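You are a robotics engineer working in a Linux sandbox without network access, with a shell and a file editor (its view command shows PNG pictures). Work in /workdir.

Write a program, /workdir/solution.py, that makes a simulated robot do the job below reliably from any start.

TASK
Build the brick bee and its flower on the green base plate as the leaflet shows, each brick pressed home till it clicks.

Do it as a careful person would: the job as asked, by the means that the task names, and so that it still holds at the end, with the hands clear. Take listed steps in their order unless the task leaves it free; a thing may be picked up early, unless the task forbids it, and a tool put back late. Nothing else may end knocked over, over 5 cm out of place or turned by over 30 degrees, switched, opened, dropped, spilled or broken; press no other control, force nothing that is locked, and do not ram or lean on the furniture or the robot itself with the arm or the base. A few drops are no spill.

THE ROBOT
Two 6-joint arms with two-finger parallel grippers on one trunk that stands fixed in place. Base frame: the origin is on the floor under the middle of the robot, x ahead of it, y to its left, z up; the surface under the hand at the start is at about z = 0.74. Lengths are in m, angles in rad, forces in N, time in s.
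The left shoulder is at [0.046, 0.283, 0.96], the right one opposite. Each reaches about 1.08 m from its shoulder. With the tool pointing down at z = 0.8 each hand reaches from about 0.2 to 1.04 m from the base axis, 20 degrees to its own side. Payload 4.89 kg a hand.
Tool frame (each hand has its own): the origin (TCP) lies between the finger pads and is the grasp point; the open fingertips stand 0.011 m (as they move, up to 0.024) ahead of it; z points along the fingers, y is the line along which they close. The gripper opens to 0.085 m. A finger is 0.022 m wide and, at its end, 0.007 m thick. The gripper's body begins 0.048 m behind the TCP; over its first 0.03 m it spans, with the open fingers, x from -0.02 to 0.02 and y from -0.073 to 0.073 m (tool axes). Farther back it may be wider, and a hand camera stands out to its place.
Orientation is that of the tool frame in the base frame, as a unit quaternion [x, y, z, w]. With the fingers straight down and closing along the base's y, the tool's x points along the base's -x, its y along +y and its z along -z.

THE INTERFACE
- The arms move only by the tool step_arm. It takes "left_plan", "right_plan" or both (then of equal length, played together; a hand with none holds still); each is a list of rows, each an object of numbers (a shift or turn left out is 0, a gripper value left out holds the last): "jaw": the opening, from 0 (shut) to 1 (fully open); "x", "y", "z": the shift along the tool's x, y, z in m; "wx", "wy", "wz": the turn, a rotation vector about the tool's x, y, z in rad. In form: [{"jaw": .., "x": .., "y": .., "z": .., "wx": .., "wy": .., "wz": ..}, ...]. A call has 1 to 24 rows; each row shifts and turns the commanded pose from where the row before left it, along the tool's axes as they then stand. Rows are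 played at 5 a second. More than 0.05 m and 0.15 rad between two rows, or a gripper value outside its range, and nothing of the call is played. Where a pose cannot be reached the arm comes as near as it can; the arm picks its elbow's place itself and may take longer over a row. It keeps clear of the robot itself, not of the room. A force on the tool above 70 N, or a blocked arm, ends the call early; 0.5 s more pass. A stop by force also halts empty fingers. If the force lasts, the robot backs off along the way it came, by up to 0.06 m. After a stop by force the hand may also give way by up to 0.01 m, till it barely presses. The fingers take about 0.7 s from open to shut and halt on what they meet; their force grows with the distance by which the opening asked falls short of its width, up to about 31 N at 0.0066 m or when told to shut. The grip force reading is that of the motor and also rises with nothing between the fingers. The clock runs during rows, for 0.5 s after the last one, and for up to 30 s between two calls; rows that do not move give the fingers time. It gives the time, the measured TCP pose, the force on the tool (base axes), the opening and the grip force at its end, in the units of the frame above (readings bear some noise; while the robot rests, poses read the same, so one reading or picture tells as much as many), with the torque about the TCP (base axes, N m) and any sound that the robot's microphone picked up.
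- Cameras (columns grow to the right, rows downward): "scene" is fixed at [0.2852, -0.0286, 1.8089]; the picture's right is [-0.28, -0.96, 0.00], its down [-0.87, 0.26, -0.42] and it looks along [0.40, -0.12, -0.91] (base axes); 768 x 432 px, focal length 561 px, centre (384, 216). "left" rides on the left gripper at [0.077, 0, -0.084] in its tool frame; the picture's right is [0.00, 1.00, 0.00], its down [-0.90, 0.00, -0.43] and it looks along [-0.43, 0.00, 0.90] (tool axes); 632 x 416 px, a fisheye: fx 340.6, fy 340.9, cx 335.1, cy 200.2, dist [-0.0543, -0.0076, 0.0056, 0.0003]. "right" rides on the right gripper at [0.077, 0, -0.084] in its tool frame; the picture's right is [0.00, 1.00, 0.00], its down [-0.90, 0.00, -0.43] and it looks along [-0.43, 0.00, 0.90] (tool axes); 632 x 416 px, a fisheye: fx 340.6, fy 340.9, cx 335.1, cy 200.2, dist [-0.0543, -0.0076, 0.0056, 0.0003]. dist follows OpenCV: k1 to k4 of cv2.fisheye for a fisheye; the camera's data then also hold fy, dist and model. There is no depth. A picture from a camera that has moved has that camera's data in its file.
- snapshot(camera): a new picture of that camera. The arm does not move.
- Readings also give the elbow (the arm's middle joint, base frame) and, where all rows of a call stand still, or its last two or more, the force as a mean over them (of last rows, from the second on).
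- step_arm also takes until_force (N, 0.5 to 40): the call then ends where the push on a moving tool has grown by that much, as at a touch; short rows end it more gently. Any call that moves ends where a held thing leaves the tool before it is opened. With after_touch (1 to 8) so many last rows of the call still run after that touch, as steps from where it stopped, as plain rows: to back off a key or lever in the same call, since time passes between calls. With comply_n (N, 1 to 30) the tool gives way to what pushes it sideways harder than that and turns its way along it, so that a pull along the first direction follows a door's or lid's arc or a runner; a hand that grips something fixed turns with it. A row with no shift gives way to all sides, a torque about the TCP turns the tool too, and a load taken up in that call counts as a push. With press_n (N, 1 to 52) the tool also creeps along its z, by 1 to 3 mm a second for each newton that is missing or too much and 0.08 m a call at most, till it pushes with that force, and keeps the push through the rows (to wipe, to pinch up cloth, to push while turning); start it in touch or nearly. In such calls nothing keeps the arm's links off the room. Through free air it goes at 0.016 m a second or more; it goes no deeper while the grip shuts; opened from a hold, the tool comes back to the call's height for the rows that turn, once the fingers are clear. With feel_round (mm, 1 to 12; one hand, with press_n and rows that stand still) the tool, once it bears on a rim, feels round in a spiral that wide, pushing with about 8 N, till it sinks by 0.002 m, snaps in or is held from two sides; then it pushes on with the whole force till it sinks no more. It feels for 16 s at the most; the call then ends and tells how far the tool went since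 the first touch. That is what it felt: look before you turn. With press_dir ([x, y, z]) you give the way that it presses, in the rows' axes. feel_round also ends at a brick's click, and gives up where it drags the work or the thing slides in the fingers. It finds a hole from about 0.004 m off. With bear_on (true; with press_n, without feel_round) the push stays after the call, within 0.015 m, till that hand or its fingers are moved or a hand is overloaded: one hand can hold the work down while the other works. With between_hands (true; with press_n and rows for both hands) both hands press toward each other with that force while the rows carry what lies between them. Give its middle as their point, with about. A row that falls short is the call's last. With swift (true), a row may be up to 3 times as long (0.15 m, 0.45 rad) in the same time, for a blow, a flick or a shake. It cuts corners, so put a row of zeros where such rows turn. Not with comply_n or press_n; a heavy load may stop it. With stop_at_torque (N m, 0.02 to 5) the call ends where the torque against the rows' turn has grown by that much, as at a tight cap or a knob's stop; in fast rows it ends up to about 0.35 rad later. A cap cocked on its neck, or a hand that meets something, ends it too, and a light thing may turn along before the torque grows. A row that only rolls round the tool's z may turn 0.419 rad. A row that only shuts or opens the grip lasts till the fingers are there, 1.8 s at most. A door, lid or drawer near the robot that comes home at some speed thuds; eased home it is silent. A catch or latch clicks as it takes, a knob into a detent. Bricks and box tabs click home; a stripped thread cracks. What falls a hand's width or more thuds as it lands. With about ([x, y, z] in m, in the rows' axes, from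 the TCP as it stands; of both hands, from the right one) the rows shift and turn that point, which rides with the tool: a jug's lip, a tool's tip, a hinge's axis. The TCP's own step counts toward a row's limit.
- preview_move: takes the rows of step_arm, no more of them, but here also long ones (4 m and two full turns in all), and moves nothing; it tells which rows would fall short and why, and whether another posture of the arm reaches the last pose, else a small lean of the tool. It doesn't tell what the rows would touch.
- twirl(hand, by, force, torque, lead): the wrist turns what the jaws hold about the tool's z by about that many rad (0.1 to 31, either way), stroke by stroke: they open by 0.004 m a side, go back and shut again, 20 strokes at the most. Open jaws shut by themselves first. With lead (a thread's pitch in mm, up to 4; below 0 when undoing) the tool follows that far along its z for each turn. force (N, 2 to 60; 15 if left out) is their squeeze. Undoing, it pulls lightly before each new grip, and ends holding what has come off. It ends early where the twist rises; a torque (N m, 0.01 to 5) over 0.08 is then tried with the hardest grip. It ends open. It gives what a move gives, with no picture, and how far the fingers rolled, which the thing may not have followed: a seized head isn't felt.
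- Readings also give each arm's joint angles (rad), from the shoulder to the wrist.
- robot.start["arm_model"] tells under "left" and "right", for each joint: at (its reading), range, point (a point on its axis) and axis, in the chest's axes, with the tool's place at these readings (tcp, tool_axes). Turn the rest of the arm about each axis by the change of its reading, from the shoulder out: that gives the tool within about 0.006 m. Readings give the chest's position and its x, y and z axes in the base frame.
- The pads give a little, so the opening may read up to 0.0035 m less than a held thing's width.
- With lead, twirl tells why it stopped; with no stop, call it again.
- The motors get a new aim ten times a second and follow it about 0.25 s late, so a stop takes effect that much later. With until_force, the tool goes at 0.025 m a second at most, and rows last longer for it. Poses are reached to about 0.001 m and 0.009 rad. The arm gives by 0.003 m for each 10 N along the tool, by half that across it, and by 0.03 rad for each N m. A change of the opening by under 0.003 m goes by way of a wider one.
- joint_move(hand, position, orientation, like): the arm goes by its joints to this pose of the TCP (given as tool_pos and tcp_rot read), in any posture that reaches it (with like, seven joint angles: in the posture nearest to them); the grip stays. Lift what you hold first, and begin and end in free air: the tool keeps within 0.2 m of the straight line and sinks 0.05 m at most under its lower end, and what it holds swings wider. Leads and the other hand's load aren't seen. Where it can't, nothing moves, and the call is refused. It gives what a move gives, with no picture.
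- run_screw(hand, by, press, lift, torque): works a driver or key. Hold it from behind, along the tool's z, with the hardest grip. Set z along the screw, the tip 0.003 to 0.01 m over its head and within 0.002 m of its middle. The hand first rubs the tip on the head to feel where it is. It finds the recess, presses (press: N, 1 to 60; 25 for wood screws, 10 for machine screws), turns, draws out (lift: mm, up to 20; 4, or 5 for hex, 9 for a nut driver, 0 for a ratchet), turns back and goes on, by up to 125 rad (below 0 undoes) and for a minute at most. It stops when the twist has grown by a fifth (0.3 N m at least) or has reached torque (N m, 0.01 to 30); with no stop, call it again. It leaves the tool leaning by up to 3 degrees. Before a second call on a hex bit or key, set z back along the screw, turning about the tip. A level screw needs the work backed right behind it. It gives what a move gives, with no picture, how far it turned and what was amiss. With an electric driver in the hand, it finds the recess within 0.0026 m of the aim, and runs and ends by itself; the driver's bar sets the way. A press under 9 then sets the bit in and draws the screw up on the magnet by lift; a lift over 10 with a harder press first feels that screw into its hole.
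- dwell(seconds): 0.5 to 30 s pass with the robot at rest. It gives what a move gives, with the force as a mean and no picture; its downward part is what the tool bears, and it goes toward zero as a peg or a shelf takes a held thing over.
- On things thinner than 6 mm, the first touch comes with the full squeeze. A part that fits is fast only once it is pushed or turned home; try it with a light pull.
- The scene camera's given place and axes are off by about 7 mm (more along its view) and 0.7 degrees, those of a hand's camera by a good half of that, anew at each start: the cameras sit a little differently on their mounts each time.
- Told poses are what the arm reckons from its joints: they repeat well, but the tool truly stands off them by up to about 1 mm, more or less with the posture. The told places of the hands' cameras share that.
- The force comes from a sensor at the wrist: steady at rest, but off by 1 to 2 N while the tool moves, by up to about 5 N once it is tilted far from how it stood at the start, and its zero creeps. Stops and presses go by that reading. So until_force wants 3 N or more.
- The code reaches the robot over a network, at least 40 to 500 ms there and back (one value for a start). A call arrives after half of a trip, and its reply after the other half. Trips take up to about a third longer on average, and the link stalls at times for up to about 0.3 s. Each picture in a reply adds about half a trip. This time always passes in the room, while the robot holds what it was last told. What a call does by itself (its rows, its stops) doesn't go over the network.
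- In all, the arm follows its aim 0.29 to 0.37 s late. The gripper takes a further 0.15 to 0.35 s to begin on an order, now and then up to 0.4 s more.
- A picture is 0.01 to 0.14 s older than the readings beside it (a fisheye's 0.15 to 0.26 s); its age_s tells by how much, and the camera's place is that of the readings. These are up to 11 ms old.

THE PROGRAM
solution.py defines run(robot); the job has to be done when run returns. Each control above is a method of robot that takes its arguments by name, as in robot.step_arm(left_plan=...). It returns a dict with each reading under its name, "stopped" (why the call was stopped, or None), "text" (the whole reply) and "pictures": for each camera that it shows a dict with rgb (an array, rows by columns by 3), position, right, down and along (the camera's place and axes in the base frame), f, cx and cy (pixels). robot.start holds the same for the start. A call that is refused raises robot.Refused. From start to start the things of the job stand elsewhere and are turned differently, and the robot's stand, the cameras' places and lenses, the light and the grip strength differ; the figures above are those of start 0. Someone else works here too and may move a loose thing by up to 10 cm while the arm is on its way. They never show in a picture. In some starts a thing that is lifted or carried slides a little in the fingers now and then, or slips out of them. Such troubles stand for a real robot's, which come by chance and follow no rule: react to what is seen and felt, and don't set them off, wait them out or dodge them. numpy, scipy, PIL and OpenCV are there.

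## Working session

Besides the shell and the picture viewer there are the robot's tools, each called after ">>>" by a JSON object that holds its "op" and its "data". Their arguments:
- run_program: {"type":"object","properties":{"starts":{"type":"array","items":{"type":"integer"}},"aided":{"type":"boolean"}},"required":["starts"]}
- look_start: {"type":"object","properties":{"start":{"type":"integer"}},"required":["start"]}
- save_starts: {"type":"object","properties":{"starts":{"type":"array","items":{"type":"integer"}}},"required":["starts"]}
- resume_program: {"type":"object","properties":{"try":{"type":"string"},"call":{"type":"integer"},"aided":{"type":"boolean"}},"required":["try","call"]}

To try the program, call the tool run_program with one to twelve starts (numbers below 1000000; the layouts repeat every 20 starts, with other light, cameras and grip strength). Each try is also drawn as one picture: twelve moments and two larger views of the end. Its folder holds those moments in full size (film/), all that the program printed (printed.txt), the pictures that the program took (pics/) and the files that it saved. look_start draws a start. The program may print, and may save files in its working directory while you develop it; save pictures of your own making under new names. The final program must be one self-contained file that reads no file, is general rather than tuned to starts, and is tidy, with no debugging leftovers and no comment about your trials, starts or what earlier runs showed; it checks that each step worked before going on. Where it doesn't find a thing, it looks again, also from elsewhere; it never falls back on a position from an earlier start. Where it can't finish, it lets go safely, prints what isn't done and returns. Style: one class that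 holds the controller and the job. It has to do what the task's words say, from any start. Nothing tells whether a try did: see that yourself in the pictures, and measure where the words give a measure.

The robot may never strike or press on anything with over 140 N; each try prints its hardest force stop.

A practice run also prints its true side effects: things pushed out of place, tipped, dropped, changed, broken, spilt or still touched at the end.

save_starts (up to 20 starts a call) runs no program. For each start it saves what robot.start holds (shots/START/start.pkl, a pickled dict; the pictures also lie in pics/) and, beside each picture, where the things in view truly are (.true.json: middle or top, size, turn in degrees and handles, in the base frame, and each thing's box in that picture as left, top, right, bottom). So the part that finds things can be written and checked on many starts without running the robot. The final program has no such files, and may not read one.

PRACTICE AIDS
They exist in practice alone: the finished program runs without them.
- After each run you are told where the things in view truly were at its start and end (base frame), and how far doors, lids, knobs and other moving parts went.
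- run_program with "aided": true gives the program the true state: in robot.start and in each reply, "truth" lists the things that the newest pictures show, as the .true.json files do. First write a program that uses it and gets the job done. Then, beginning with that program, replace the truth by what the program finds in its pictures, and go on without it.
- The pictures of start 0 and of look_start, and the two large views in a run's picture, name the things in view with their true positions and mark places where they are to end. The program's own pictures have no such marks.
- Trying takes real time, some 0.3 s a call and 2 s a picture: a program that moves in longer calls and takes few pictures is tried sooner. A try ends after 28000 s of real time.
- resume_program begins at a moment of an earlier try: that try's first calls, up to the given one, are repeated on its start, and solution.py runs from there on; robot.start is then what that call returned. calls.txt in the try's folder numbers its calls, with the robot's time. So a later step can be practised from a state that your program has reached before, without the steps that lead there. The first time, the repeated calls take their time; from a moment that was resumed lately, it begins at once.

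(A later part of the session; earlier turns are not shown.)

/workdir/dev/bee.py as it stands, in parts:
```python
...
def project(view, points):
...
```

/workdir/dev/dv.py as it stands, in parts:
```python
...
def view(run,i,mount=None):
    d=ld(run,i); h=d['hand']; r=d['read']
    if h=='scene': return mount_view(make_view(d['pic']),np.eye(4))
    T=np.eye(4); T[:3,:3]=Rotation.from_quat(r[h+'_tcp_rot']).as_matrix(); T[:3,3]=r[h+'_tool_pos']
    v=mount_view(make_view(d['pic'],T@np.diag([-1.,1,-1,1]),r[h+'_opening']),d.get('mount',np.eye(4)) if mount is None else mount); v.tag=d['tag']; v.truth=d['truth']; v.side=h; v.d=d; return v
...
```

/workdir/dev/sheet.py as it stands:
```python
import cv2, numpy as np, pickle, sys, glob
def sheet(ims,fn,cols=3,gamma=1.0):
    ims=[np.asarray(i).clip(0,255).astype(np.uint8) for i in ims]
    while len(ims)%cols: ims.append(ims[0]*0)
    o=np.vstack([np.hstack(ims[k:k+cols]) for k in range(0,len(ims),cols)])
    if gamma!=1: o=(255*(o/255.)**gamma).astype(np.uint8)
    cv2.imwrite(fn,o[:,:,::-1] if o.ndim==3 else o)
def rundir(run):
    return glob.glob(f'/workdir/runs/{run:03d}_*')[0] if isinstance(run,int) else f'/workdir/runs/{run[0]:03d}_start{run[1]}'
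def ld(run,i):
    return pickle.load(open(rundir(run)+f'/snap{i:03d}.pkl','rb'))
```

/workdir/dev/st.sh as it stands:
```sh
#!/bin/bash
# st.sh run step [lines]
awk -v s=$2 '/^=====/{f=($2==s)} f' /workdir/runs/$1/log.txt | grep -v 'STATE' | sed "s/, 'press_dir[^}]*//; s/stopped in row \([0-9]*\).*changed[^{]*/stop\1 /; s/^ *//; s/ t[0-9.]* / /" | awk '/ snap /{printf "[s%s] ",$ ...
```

```bash
cd /workdir/dev; grep -B1 '^examine' ../runs/017_start36/log.txt | grep -B1 -E 'tilt [0-9]{2,}' | head -8 | cut -c1-150; cat > t9.py <<'E'
from dv import *
ims=[]
for run,i,p in (((17,32),171,(.474,.302,.745)),((17,47),96,(.466,.316,.76)),((17,37),24,(1.05,.239,.75)),((17,36),89,None),((17,36),153,(.691,-.042,.755)),((17,32),139,(.536,.275,.74))):
    v=view(run,i); im=v.rgb.copy()
    if p: cv2.circle(im,tuple(project(v,np.array(p)).astype(int).tolist()),40,(255,0,0),1)
    ims.append(im)
sheet(ims,'../tmp/a.png',3,0.8)
E
python3 t9.py; ./st.sh 017_start32 17 1,12
```

```text
   #180 snap 56
examine yellow [36.00 36.00] -> black 2x2 brick 0.4393 134.6 <544.73 -98.39 763.42 | -1.1 54.4 176.9> tilt 54 
--
   #512 snap 153
examine black [34.00 32.00] -> black 2x2 plate 0.315 67.84 <690.92 -41.59 755.59 | 34.1 -151.1 26.4> tilt 155 WARN junk
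--
   #918 snap 300
examine black [32.00 26.00] -> black sloped brick 0.2469 40.34 <584.17 -53.68 760.85 | 40.8 49.8 -114.3> tilt 64 WARN junk
===== 17 yellow 2x2 plate
#491 r n11 [0.5362, 0.2756, 0.7972] F [-0.8, 0.3, 0.9] o 0.0287   
[s139] pick right True [0, 0, 0] tilt 0 2.5 q 0.6851 moved <-1.21 -0.21 -0.14 | -0.1 0.2 -0.2>
#493 r n9 [0.5363, 0.2757, 0.7716] F [-0.8, 0.8, 0.9] o 0.0287 {'until_force': 6}  
#494 r n3 [0.5357, 0.2772, 0.77] F [-0.7, 0.6, 2.7] o 0.0287   
#495 r n3 [0.5362, 0.2762, 0.77] F [-0.6, 0.6, 3.4] o 0.0287   
#496 r n1 [0.5362, 0.2761, 0.7701] F [-0.4, 0.4, 4.0] o 0.0287   
gripped 0.0287 0.0254 <0.05 0.25 -30.56 | -0.0 -0.1 180.0>
#497 r n1 [0.5361, 0.2762, 0.7691] F [-0.4, 0.8, 1.3] o 0.0329   
#498 r n4 [0.5361, 0.276, 0.7955] F [-0.5, 0.6, 0.6] o 0.0329   
TROUBLE
#499 r n24 [0.4218, -0.5991, 1.0219] F [-0.7, 0.8, 1.0] o 0.0329   
```

View /workdir/tmp/a.png

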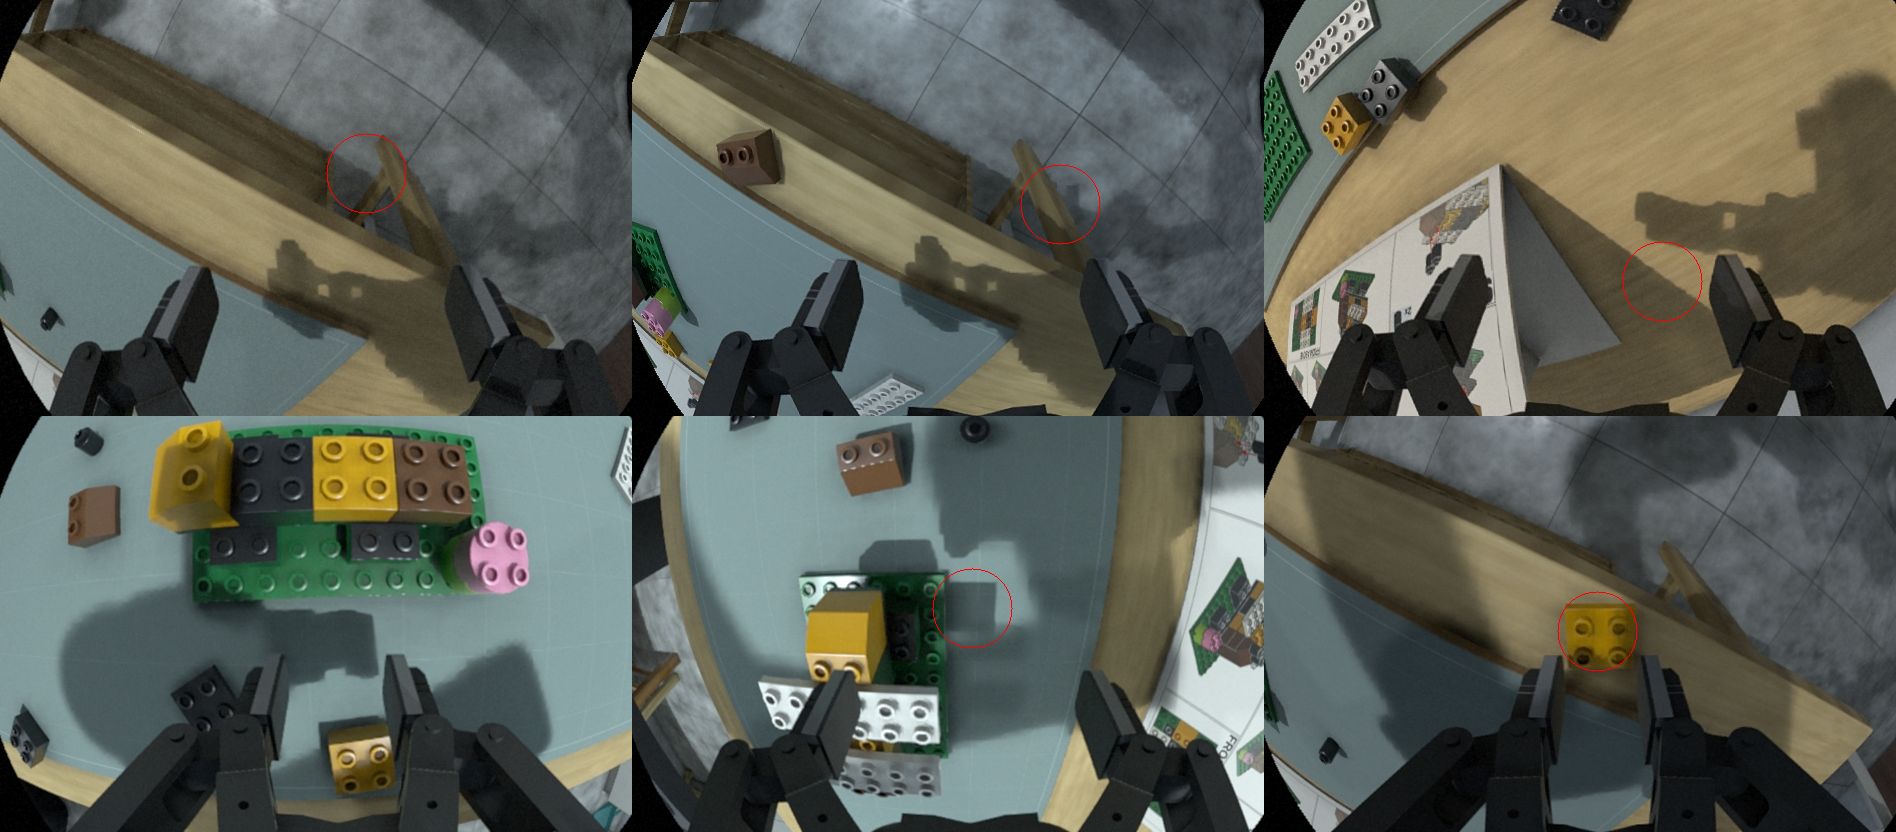

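```bash
cd /workdir; ls; ls dev; wc -l dev/*.py; cat dev/mk.sh; cat dev/stub.py
```

```text
dev
pics
runs
shots
solution.py
start0
tmp
__pycache__
bee.py
debug.py
devlib.py
dv.py
ed.py
job.py
job_v1.py
lg.sh
mk.sh
off.py
ortho.py
sheet.py
st.sh
stub.py
t1.py
t2.py
t3.py
t4.py
t5.py
t6.py
t7.py
t8.py
t9.py
vision.py
  1303 dev/bee.py
    46 dev/debug.py
    47 dev/devlib.py
    32 dev/dv.py
    10 dev/ed.py
   763 dev/job.py
   622 dev/job_v1.py
     9 dev/off.py
    34 dev/ortho.py
    11 dev/sheet.py
     5 dev/stub.py
    26 dev/t1.py
    22 dev/t2.py
    24 dev/t3.py
    10 dev/t4.py
    24 dev/t5.py
    18 dev/t6.py
    21 dev/t7.py
    10 dev/t8.py
     7 dev/t9.py
   538 dev/vision.py
  3582 total
#!/bin/bash
cd /workdir/dev; (cat vision.py; echo; echo; cat job.py) > bee.py
import sys; sys.path.insert(0,'/workdir/dev')
from debug import *
def run(robot):
    try: Debug(robot).build()
    except RuntimeError as e: print(e)
```

```bash
cd /workdir; cat dev/vision.py
```

```text
from functools import lru_cache
from itertools import product
from types import SimpleNamespace as Record

import cv2
import numpy as np
from scipy.optimize import least_squares
from scipy.spatial.transform import Rotation

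PITCH, BRICK, PLATE = 0.016, 0.0192, 0.0064
PLAY, LIP, WALL = 0.00015, 0.0034, 0.003
STUD_R, BORE_R, TUBE_R, STUD_H = 0.0047, 0.0029, 0.0065, 0.0045

# name: studs along x, studs along y, height, form. A slope falls toward its +x.
SHAPES = {
    "base plate": (10, 6, PLATE, "box"),
    "2x4 brick": (4, 2, BRICK, "box"),
    "2x2 brick": (2, 2, BRICK, "box"),
    "sloped brick": (2, 2, BRICK, "slope"),
    "round brick": (2, 2, BRICK, "round"),
    "1x1 round brick": (1, 1, BRICK, "round"),
    "2x8 plate": (8, 2, PLATE, "box"),
    "2x6 plate": (6, 2, PLATE, "box"),
    "2x2 plate": (2, 2, PLATE, "box"),
}
BRIGHT = ("green", "light green", "yellow", "brown", "pink")
COLOURS = (*BRIGHT[1:], "black", "white")
TABLE = 0.74
X, Y, Z = np.eye(3)


def pose(shift=(0, 0, 0), turn=(0, 0, 0)):
    """A 4 x 4 pose from a shift and a rotation vector."""
    out = np.eye(4)
    out[:3, :3] = cv2.Rodrigues(np.array(turn, float))[0]
    out[:3, 3] = shift
    return out


def inverse(frame):
    out = np.eye(4)
    out[:3, :3] = frame[:3, :3].T
    out[:3, 3] = -frame[:3, 3] @ frame[:3, :3]
    return out


def apply(frame, points):
    return points @ frame[:3, :3].T + frame[:3, 3]


def turn_of(frame):
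    return Rotation.from_matrix(frame[:3, :3]).as_rotvec()


def yaw_of(frame):
    return np.arctan2(frame[1, 0] - frame[0, 1], frame[0, 0] + frame[1, 1])


def tilt_of(frame):
    return np.arccos(np.clip(frame[2, 2], -1, 1))


def unit(vector):
    return vector / max(np.linalg.norm(vector), 1e-9)


def distance(a, b):
    return np.linalg.norm(a[:3, 3] - b[:3, 3])


def line(a, b):
    """Edge samples, each a point and its direction, along a straight edge."""
    a, b = np.array(a), np.array(b)
    length = np.linalg.norm(b - a)
    count = max(1, round(length / 0.002))
    points = a + np.outer((np.arange(count) + 0.5) / count, b - a)
    return np.hstack([points, np.tile((b - a) / length, (count, 1))])


def ring(x, y, z, radius):
    angle = np.linspace(0, 2 * np.pi, 4 * round(radius * 800), endpoint=False)
    c, s = np.cos(angle), np.sin(angle)
    return np.stack([x + radius * c, y + radius * s, z + 0 * c, -s, c, 0 * c], 1)


def box_planes(low, high):
    return np.column_stack([np.vstack([np.eye(3), -np.eye(3)]), np.r_[high, np.negative(low)]])


def loop(corners):
    return [line(a, b) for a, b in zip(corners, corners[1:] + corners[:1])]


def lattice(nx, ny):
    return [((i - (nx - 1) / 2) * PITCH, (j - (ny - 1) / 2) * PITCH) for i in range(nx) for j in range(ny)]


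@lru_cache(None)
def geometry(shape):
    """Edges and solids of a shape. Its origin is the middle of its underside."""
    nx, ny, h, form = SHAPES[shape]
    a, b = nx * PITCH / 2 - PLAY, ny * PITCH / 2 - PLAY
    studs = [(x, y) for x, y in lattice(nx, ny) if form != "slope" or x < 0]
    posts = [(x, y, STUD_R, h - 0.001, h + STUD_H) for x, y in studs]
    planes = box_planes((-a, -b, 0), (a, b, h))
    hollow = [ring(x, y, 0, r) for x, y in lattice(nx - 1, ny - 1) for r in (STUD_R, TUBE_R)]
    if form == "round":
        body, planes = [ring(0, 0, 0, a), ring(0, 0, h, a)], None
        hollow.append(ring(0, 0, 0, a - WALL))
        posts.append((0, 0, a, 0, h))
    else:
        side = [(-a, h), (-a, 0), (a, 0), (a, h)]
        if form == "slope":
            side[3:] = [(a, LIP), (0, h)]
            planes = np.vstack([planes, np.array([h - LIP, 0, a, a * h]) / np.hypot(h - LIP, a)])
        body = [line((x, -b, z), (x, b, z)) for x, z in side]
        body += loop([(x, -b, z) for x, z in side]) + loop([(x, b, z) for x, z in side])
        hollow += loop([(i * (a - WALL), j * (b - WALL), 0) for i, j in ((1, 1), (1, -1), (-1, -1), (-1, 1))])
    rims = [ring(x, y, z, r) for x, y in studs
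            for z, r in ((h + STUD_H, STUD_R), (h + STUD_H, BORE_R), (h, STUD_R))]
    return Record(half=np.array([a, b]), height=h, middle=h / 2 * Z, form=form, studs=np.array(studs),
                  body=np.vstack(body), rims=np.vstack(rims), hollow=np.vstack(hollow),
                  points=np.vstack(body + rims)[:, :3], planes=planes, posts=np.array(posts))


def behind_planes(planes, points, eye):
    """Which points a convex solid hides from the eye."""
    room = planes[:, 3] - points @ planes[:, :3].T
    rate = (eye - points) @ planes[:, :3].T + 1e-12
    cut = room / rate
    return np.where(rate < 0, cut, 0).max(1).clip(0) < np.where(rate > 0, cut, 1).min(1)


def behind_shape(shape, points, eye, grow):
    """Which points a shape, grown by a margin, hides from the eye; all in its own frame."""
    solid = geometry(shape)
    x, y, radius, low, high = solid.posts.T
    ray = eye - points + 1e-12
    px, py = points[:, :1] - x, points[:, 1:2] - y
    t0 = (low - grow - points[:, 2:]) / ray[:, 2:]
    t1 = (high + grow - points[:, 2:]) / ray[:, 2:]
    first, last = np.minimum(t0, t1).clip(0), np.maximum(t0, t1)
    t = -(px * ray[:, :1] + py * ray[:, 1:2]) / (ray[:, :1] ** 2 + ray[:, 1:2] ** 2)
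    t = np.minimum(np.maximum(t, first), last)
    near = (px + t * ray[:, :1]) ** 2 + (py + t * ray[:, 1:2]) ** 2 < (radius + grow) ** 2
    hidden = (near & (last > first)).any(1)
    if solid.planes is not None:
        hidden |= behind_planes(solid.planes + [0, 0, 0, grow], points, eye)
    return hidden


def tip_reach(opening):
    """How far the fingertips stand ahead of the TCP; they swing forward as they close."""
    return np.sqrt(0.0575 ** 2 - (opening / 2 - 0.0055) ** 2) - 0.033


def finger_boxes(opening):
    """One finger with its linkage and its half of the palm, as boxes in the hand's frame."""
    y, z = opening / 2, -tip_reach(opening)
    return [((-0.012, y - 0.0007, z - 0.001), (0.012, y + 0.009, z + 0.04)),
            ((-0.009, y, z + 0.008), (0.009, y + 0.016, z + 0.04)),
            ((-0.016, y - 0.002, z + 0.034), (0.016, y + 0.022, z + 0.08)),
            ((-0.021, y, z + 0.04), (0.021, y + 0.05, z + 0.1)),
            ((-0.021, 0, 0.044), (0.021, 0.075, 0.08))]


def project(view, points):
    local = (points - view.pose[:3, 3]) @ view.pose[:3, :3]
    if view.dist is None:
        return local[..., :2] / local[..., 2:] * view.focal + view.centre
    radius = np.hypot(local[..., 0], local[..., 1]) + 1e-12
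    angle = np.arctan2(radius, local[..., 2])
    bent = angle * np.polyval([*view.dist[::-1], 1], np.minimum(angle * angle, 2))
    return local[..., :2] * (bent / radius)[..., None] * view.focal + view.centre


def sample(image, pixels):
    return cv2.remap(image, pixels.astype(np.float32), None, cv2.INTER_LINEAR)


def make_view(picture, hand=None, opening=None):
    """A picture with its camera, its colour gradients and a map of edge directions."""
    told = np.eye(4)
    u, _, vt = np.linalg.svd(np.array([picture[k] for k in ("right", "down", "along")]).T)
    told[:3, :3], told[:3, 3] = u @ vt, picture["position"]
    rgb = np.asarray(picture["rgb"], np.float32)
    soft = cv2.GaussianBlur(np.sqrt(rgb + 12), (0, 0), 0.7)
    gx, gy = cv2.Scharr(soft, -1, 1, 0), cv2.Scharr(soft, -1, 0, 1)
    xx, yy, xy = (gx * gx).sum(2), (gy * gy).sum(2), (gx * gy).sum(2)
    grain = max(float(np.median(xx + yy)), 1.0)
    grade = np.dstack([xx - yy, 2 * xy]) / (xx + yy + 3 * grain)[..., None]
    return Record(rgb=rgb, gx=gx / grain ** 0.5, gy=gy / grain ** 0.5, grade=grade, told=told,
                  focal=np.array([picture["f"], picture.get("fy", picture["f"])]),
                  centre=np.array([picture["cx"], picture["cy"]]), dist=picture.get("dist"),
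                  hand=hand, opening=opening)


def silhouette(view, points):
    hull = cv2.convexHull(project(view, points).round().astype(np.int32))
    return cv2.fillConvexPoly(np.zeros(view.rgb.shape[:2], np.uint8), hull, 1)


def mount_view(view, mount):
    """Correct a view's camera pose, and mark the pixels that lens and gripper leave clear."""
    view.pose = view.told @ mount
    view.clear = np.zeros(view.rgb.shape[:2], np.float32)
    view.clear[3:-3, 3:-3] = 1
    if view.hand is None:
        return view
    pixels = np.indices(view.clear.shape)[::-1].transpose(1, 2, 0)
    view.clear *= (((pixels - view.centre) / view.focal) ** 2).sum(2) < 0.9
    cube = np.indices((4, 4, 4)).reshape(3, -1).T / 3
    for low, high in finger_boxes(view.opening):
        for side in (-1, 1):
            points = apply(view.hand, (low + cube * np.subtract(high, low)) * [1, side, 1])
            view.clear *= 1 - silhouette(view, points)
    return view


def own_edges(shape, eye):
    """The edges of a lone shape that face the eye, in its own frame."""
    solid = geometry(shape)
    edges = [solid.body, solid.rims] + [solid.hollow] * int(eye[2] < 0)
    if solid.form == "round":
        radius = solid.half[0]
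        spread = np.arccos(radius / max(np.hypot(*eye[:2]), radius))
        for angle in np.arctan2(eye[1], eye[0]) + np.array([-spread, spread]):
            x, y = radius * np.cos(angle), radius * np.sin(angle)
            edges.append(line((x, y, 0), (x, y, solid.height)))
    edges = np.vstack(edges)
    return edges[~behind_shape(shape, edges[:, :3], eye, -0.00005)]


def moved(frame, edges):
    return np.hstack([apply(frame, edges[:, :3]), edges[:, 3:] @ frame[:3, :3].T])


def visible_edges(view, pieces, frame, others=()):
    """The edges of a group of (shape, pose) pieces that a view shows, in the group's frame."""
    eye = view.pose[:3, 3]
    groups = [moved(at, own_edges(shape, apply(inverse(frame @ at), eye))) for shape, at in pieces]
    owner = np.repeat(np.arange(len(groups)), [len(group) for group in groups])
    edges = np.vstack(groups)
    points = apply(frame, edges[:, :3])
    seen = sample(view.clear, project(view, points)[None])[0] > 0.9
    solids = [(shape, frame @ at, -0.00005) for shape, at in pieces]
    solids += [(shape, at, 0.0012) for shape, at in others]
    for index, (shape, at, grow) in enumerate(solids):
        test, back = seen & (owner != index), inverse(at)
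        if test.any() and shape != "base plate":
            seen[test] = ~behind_shape(shape, apply(back, points[test]), apply(back, eye), grow)
    return edges[seen]


def edge_pixels(view, edges):
    """Where edges of the base frame lie in the picture, and their normals there."""
    pixels = project(view, edges[:, :3])
    along = project(view, edges[:, :3] + 1e-4 * edges[:, 3:]) - pixels
    return pixels, along[:, ::-1] * [1, -1] / (np.linalg.norm(along, axis=1)[:, None] + 1e-12)


def doubled(normals):
    return np.stack([normals[:, 0] ** 2 - normals[:, 1] ** 2, 2 * normals.prod(1)], 1)


def support(view, edges):
    """For each edge sample, from -1 to 1: how well the picture bears it out."""
    if not len(edges):
        return np.zeros(0)
    pixels, normals = edge_pixels(view, edges)
    return (sample(view.grade, pixels[None])[0] * doubled(normals)).sum(1)


def edge_offsets(view, pixels, normals, reach):
    """The way in pixels to the likeliest edge along each normal, and its weight."""
    steps = np.arange(-2 * reach - 0.5, 2 * reach + 0.6, 0.5)
    grid = pixels[:, None] + steps[:, None] * normals[:, None]
    nx, ny = normals.T.astype(np.float32)[:, :, None, None]
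    aside = (normals[:, ::-1] * [1, -1])[:, None]
    gx, gy = [(sample(g, grid + aside) + sample(g, grid - aside)) / 2 for g in (view.gx, view.gy)]
    across, along = gx * nx + gy * ny, gx * ny - gy * nx
    power = np.sqrt((across * across - along * along).sum(2).clip(0))
    before, here, after = power[:, :-2], power[:, 1:-1], power[:, 2:]
    merit = (here > before) * (here >= after) * here ** 2 / (here ** 2 + 4)
    best = (merit * np.exp(-0.5 * (steps[1:-1] / reach) ** 2)).argmax(1)
    a, b, c, weight = [v[np.arange(len(best)), best] for v in (before, here, after, merit)]
    return steps[best + 1] + (0.25 * (c - a) / (2 * b - a - c + 1e-6)).clip(-0.25, 0.25), weight


FREE = (0.02, 0.02, 0.02, 0.5, 0.5, 0.5)


def refine(views, pieces, frame, slack=FREE, others=(), reaches=(3, 2, 2, 1.5, 1, 1, 1), prior=None):
    """Fit a group's pose to the edges in the views.

    slack is how far it may stray from the prior, in shifts and turns along the prior's axes.
    """
    prior = frame if prior is None else prior
    spring = np.diag(1 / np.square(slack))
    for stage, reach in enumerate(reaches):
        if stage % 3 == 0:
            edges = [visible_edges(view, pieces, frame, others) for view in views]
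        off = inverse(prior) @ frame
        matrix, vector = spring.copy(), -spring @ np.r_[off[:3, 3], turn_of(off)]
        for view, local in zip(views, edges):
            if len(local) < 8:
                continue
            placed = moved(frame, local)
            pixels, normals = edge_pixels(view, placed)
            offset, weight = edge_offsets(view, pixels, normals, reach)
            weight = weight / (1 + (offset / (0.6 * reach)) ** 2) ** 2
            nudged = project(view, placed[:, None, :3] + 1e-5 * frame[:3, :3].T)
            rate = ((nudged - pixels[:, None]) * normals[:, None]).sum(2) / 1e-5
            rate = np.hstack([rate, np.cross(local[:, :3], rate)])
            matrix += rate.T * weight @ rate
            vector += rate.T * weight @ offset
        step = np.linalg.solve(matrix, vector)
        frame = frame @ pose(step[:3], step[3:])
    votes = np.concatenate([support(view, moved(frame, local)) for view, local in zip(views, edges)])
    return Record(pose=frame, merit=(votes - 0.15).sum(), quality=votes.sum() / (len(votes) + 10),
                  spread=np.sqrt(np.diag(np.linalg.inv(matrix))))


def slide(view, pieces, frame, span, others=(), edges=None):
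    """Shift a pose level by up to span to where the view bears its edges out best."""
    if edges is None:
        edges = visible_edges(view, pieces, frame, others)
    if len(edges) < 8:
        return 0.0, frame
    pixels, normals = edge_pixels(view, moved(frame, edges))
    middle = apply(frame, edges[:, :3].mean(0))
    scale = (project(view, middle + 1e-3 * np.array([X, Y])) - project(view, middle)).T / 1e-3
    wide = int(span * np.linalg.norm(scale, 2)) + 1
    corner = np.floor(pixels.min(0))
    cells = np.round(pixels - corner).astype(int)
    pattern = np.zeros((*(cells.max(0)[::-1] + 1), 2), np.float32)
    np.add.at(pattern, (cells[:, 1], cells[:, 0]), doubled(normals))
    window = cv2.warpAffine(view.grade, np.column_stack([np.eye(2), wide - corner]),
                            (pattern.shape[1] + 2 * wide, pattern.shape[0] + 2 * wide))
    votes = cv2.GaussianBlur(cv2.matchTemplate(window, pattern, cv2.TM_CCORR), (0, 0), 0.7)
    _, best, _, at = cv2.minMaxLoc(votes)
    return best, pose((*np.linalg.solve(scale, np.array(at) - wide), 0)) @ frame


def search(view, pieces, frames, span, keep=3, **options):
    """The best fit in a view, from the most promising of several rough poses."""
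    edges = visible_edges(view, pieces, frames[len(frames) // 2], options.get("others", ()))
    tries = sorted((slide(view, pieces, frame, span, edges=edges) for frame in frames), key=lambda t: -t[0])
    return max((refine([view], pieces, frame, **options) for _, frame in tries[:keep]),
               key=lambda fit: fit.merit)


def count_studs(views, pieces, fit, **options):
    """Move a fit by whole studs for as long as that betters it."""
    while True:
        best = max((refine(views, pieces, fit.pose @ pose(PITCH * way), reaches=(1.5, 1), **options)
                    for way in (X, -X, Y, -Y)), key=lambda other: other.merit)
        if best.merit < fit.merit + 5:
            return fit
        fit = best


def find_model(view, pieces, rough, rise, turn):
    """Fit the model in a view, from a pose whose height and heading may be off by so much."""
    frames = [rough @ pose(z * Z, yaw * Z)
              for z in np.arange(-rise, rise + 1e-4, 0.002) for yaw in np.arange(-turn, turn + 1e-4, 0.015)]
    at = count_studs([view], pieces, search(view, pieces, frames, 0.012)).pose
    frames = [pose(at[:3, 3] + z * Z, yaw_of(at) * Z) for z in np.linspace(-0.003, 0.003, 7)]
    return count_studs([view], pieces, search(view, pieces, frames, 0.003))


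def chroma(rgb):
    return np.log((rgb[..., ::2] + 6) / (rgb[..., 1:2] + 6))


def hues(rgb):
    """For each named colour, which pixels have it."""
    red, blue = np.moveaxis(chroma(rgb), -1, 0)
    return {"green": (red < -0.5) & (blue < -0.2) & (blue > 1.2 * red),
            "light green": (red < -0.08) & (blue < -0.45) & (blue < 1.5 * red),
            "yellow": (red > 0.03) & (blue < -0.55) & (blue < -2 * red),
            "brown": (red > 0.07) & (red + 0.6 * blue > 0) & (blue < 0.08),
            "pink": (red > 0.15) & (blue > 0.1),
            "wood": (red > -0.06) & (red + 0.6 * blue < 0) & (blue < -0.17) & (blue > -0.55),
            "grey": (red > -0.4) & (red < 0.07) & (blue > -0.15) & (blue < 0.35)}


def disc(size):
    return cv2.getStructuringElement(cv2.MORPH_ELLIPSE, (int(size / CELL) | 1,) * 2)


CELL = 0.002
GRID = np.mgrid[0.25:1.1:CELL, -0.75:0.75:CELL].transpose(1, 2, 0)


def colour_shares(views, height):
    """For each colour and each cell of a level plane, the share of the views that show it."""
    points = np.dstack([GRID, np.full(GRID.shape[:2], height)])
    votes, looks = {}, 0
    for view in views:
        pixels, ray = project(view, points), view.pose[:3, 3] - points
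        steep = np.hypot(ray[..., 0], ray[..., 1]) < 1.2 * ray[..., 2]
        seen = steep & (sample(view.clear, pixels) > 0.9)
        rgb = sample(cv2.GaussianBlur(view.rgb, (0, 0), 1), pixels)
        masks = hues(rgb)
        light, pale = rgb[..., :2].mean(2), rgb.min(2).astype(np.uint8)
        dark = light < 0.6 * cv2.morphologyEx(light, cv2.MORPH_CLOSE, disc(0.06))
        masks["black"] = dark & ~np.any([masks[colour] for colour in BRIGHT], axis=0)
        masks["white"] = masks.pop("grey") & (pale > 1.35 * cv2.medianBlur(pale, 49))
        looks = looks + seen
        for colour, mask in masks.items():
            votes[colour] = votes.get(colour, 0) + (mask & seen)
    return {colour: cv2.GaussianBlur(count / np.maximum(looks, 2), (0, 0), 1)
            for colour, count in votes.items()}


def patches(mask, width):
    """The connected parts of a mask that are at least so wide."""
    mask = cv2.morphologyEx(mask.astype(np.uint8), cv2.MORPH_OPEN, disc(width))
    count, labels = cv2.connectedComponents(mask, connectivity=4)
    return [labels == label for label in range(1, count)]


def filled_hull(mask):
    hull = cv2.convexHull(cv2.findNonZero(mask.astype(np.uint8)))
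    return cv2.fillConvexPoly(np.zeros(mask.shape, np.uint8), hull, 1) > 0


def make_spot(colour, patch, share=1.0):
    centre, size, angle = cv2.minAreaRect(GRID[patch].astype(np.float32))
    return Record(colour=colour, xy=np.array(centre), size=np.sort(size)[::-1] + CELL, patch=patch,
                  yaw=np.radians(angle + 90 * (size[0] < size[1])), share=share, shape=None, pose=None,
                  top=TABLE + 0.033)


def find_spots(shares, area, agree):
    """The patches of brick colour within an area on which enough views agree."""
    return [make_spot(colour, patch, shares[colour][patch].mean())
            for colour in COLOURS for patch in patches(area & (shares[colour] > agree), 0.009)]


def find_plate(shares, area):
    """The green patch that is most like the base plate, if there is one."""
    green = cv2.morphologyEx((area & (shares["green"] > 0.4)).astype(np.uint8), cv2.MORPH_OPEN, disc(0.009))
    green = cv2.morphologyEx(green, cv2.MORPH_CLOSE, disc(0.08))
    spots = [make_spot("green", patch) for patch in patches(green, 0.009)]
    return min(spots, key=lambda spot: misfit(spot, "base plate"), default=None)


def misfit(spot, shape):
    """How badly a spot's size suits a shape."""
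    return np.abs(np.log(spot.size / (2 * geometry(shape).half))).max()


def map_table(shares):
    """The mat, the other large things on the table, and the area where bricks may lie."""
    wood = np.any(patches(shares["wood"] > 0.45, 0.012), axis=0)
    table = filled_hull(np.any(patches(wood, 0.07), axis=0))
    large = patches(table & ~wood, 0.06)
    mat = max(large, key=lambda patch: (shares["green"][patch] > 0.7).sum())
    clutter = np.zeros_like(mat)
    for patch in large:
        if patch is not mat:
            clutter |= filled_hull(cv2.dilate(patch.astype(np.uint8), disc(0.03)) & table & ~wood)
    return Record(mat=mat, clutter=clutter, area=table & ~clutter)


def symmetries(shape):
    """The turns about z after which a shape looks the same."""
    nx, ny, _, form = SHAPES[shape]
    count = 1 if form == "slope" else 12 if nx == 1 else 4 if nx == ny else 2
    return [pose(turn=2 * np.pi * k / count * Z) for k in range(count)]


def tumbles(shape):
    """The turns that lay a shape on each of its faces."""
    nx, ny, _, form = SHAPES[shape]
    quarters = [0 * Y, 2 * Y, -Y] + [X] * (nx > ny) + [X, -X, 1.5 * Y] * (form == "slope")
    spins = (0.5, 1.0) if shape == "round brick" else ()
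    return ([pose(turn=np.pi / 2 * turn) for turn in quarters]
            + [pose(turn=-np.pi / 2 * Y) @ pose(turn=spin * Z) for spin in spins])


def rest_poses(shape, spot, levels, toppled):
    """The ways in which a shape may lie at a spot: on either level, or aslant between them."""
    nx, ny, _, _ = SHAPES[shape]
    solid, faces, leans = geometry(shape), [np.eye(4)], (0.12, 0.23) if nx > ny else (0.25, 0.42)
    yaws = np.radians(np.arange(0, 360 / len(symmetries(shape)), 9 if nx > 1 else 30))
    if nx > ny:
        yaws = spot.yaw + np.radians(np.arange(-15, 16, 3))
    if toppled:
        faces, leans = tumbles(shape), (*leans, 1.6 * leans[1])
        yaws = np.r_[yaws, yaws + np.pi] if nx > 4 else np.radians(np.arange(0, 360, 9))
    rests = [(level, 0 * X) for level in levels]
    foot = np.mean(levels) if toppled else min(levels)
    rests += [(foot, lean * axis) for lean in leans for axis in (X, -X, Y, -Y)]
    frames = []
    for (level, lean), yaw, face in product(rests, yaws, faces):
        frame = pose((*spot.xy, 0), lean) @ pose(turn=yaw * Z) @ face @ pose(-solid.middle)
        frames.append(pose((level - apply(frame, solid.points)[:, 2].min()) * Z) @ frame)
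    return frames


def triangulate(views, pieces, frame):
    """Move a pose along the first view's line of sight to where the second view has it."""
    ray = frame[:3, 3] - views[0].pose[:3, 3]
    edges = visible_edges(views[1], pieces, frame)
    frames = [pose(ray / ray[2] * rise) @ frame for rise in np.arange(-0.007, 0.007, 0.0005)]
    return max(frames, key=lambda at: support(views[1], moved(at, edges)).sum())


def colour_of(views, shape, frame):
    """The colour that the views show within a shape's outline."""
    inside = []
    for view in views:
        mask = silhouette(view, apply(frame, geometry(shape).points))
        inside.append(cv2.blur(view.rgb, (3, 3))[cv2.erode(mask, np.ones((5, 5))) * view.clear > 0])
    masks = hues(np.vstack(inside + [np.zeros((1, 3))]))
    colour = max(BRIGHT, key=lambda name: masks[name].mean())
    if masks[colour].mean() > 0.2:
        return colour
    return "white" if shape == "2x6 plate" else "black"


def recognise(views, spot, shape, levels, toppled, others):
    """How well two views of a spot bear out a shape, in its likeliest poses."""
    fits, pieces = [], [(shape, np.eye(4))]
    starts = rest_poses(shape, spot, levels, toppled)
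    for pair in (views, views[::-1]):
        tries = [slide(pair[0], pieces, frame, 0.012) for frame in starts]
        starts = [frame for _, frame in sorted(tries, key=lambda t: -t[0])[:12 + len(tries) // 10]]
        for frame in starts[:12 if toppled else 2]:
            fit = refine(views, pieces, triangulate(pair, pieces, frame), others=others)
            foot = apply(fit.pose, geometry(shape).points)[:, 2].min()
            fit.shape = shape
            fit.merit *= 1 if min(levels) - 0.0025 < foot < max(levels) + 0.0025 else 0.7
            fits.append(fit)
    return fits
```

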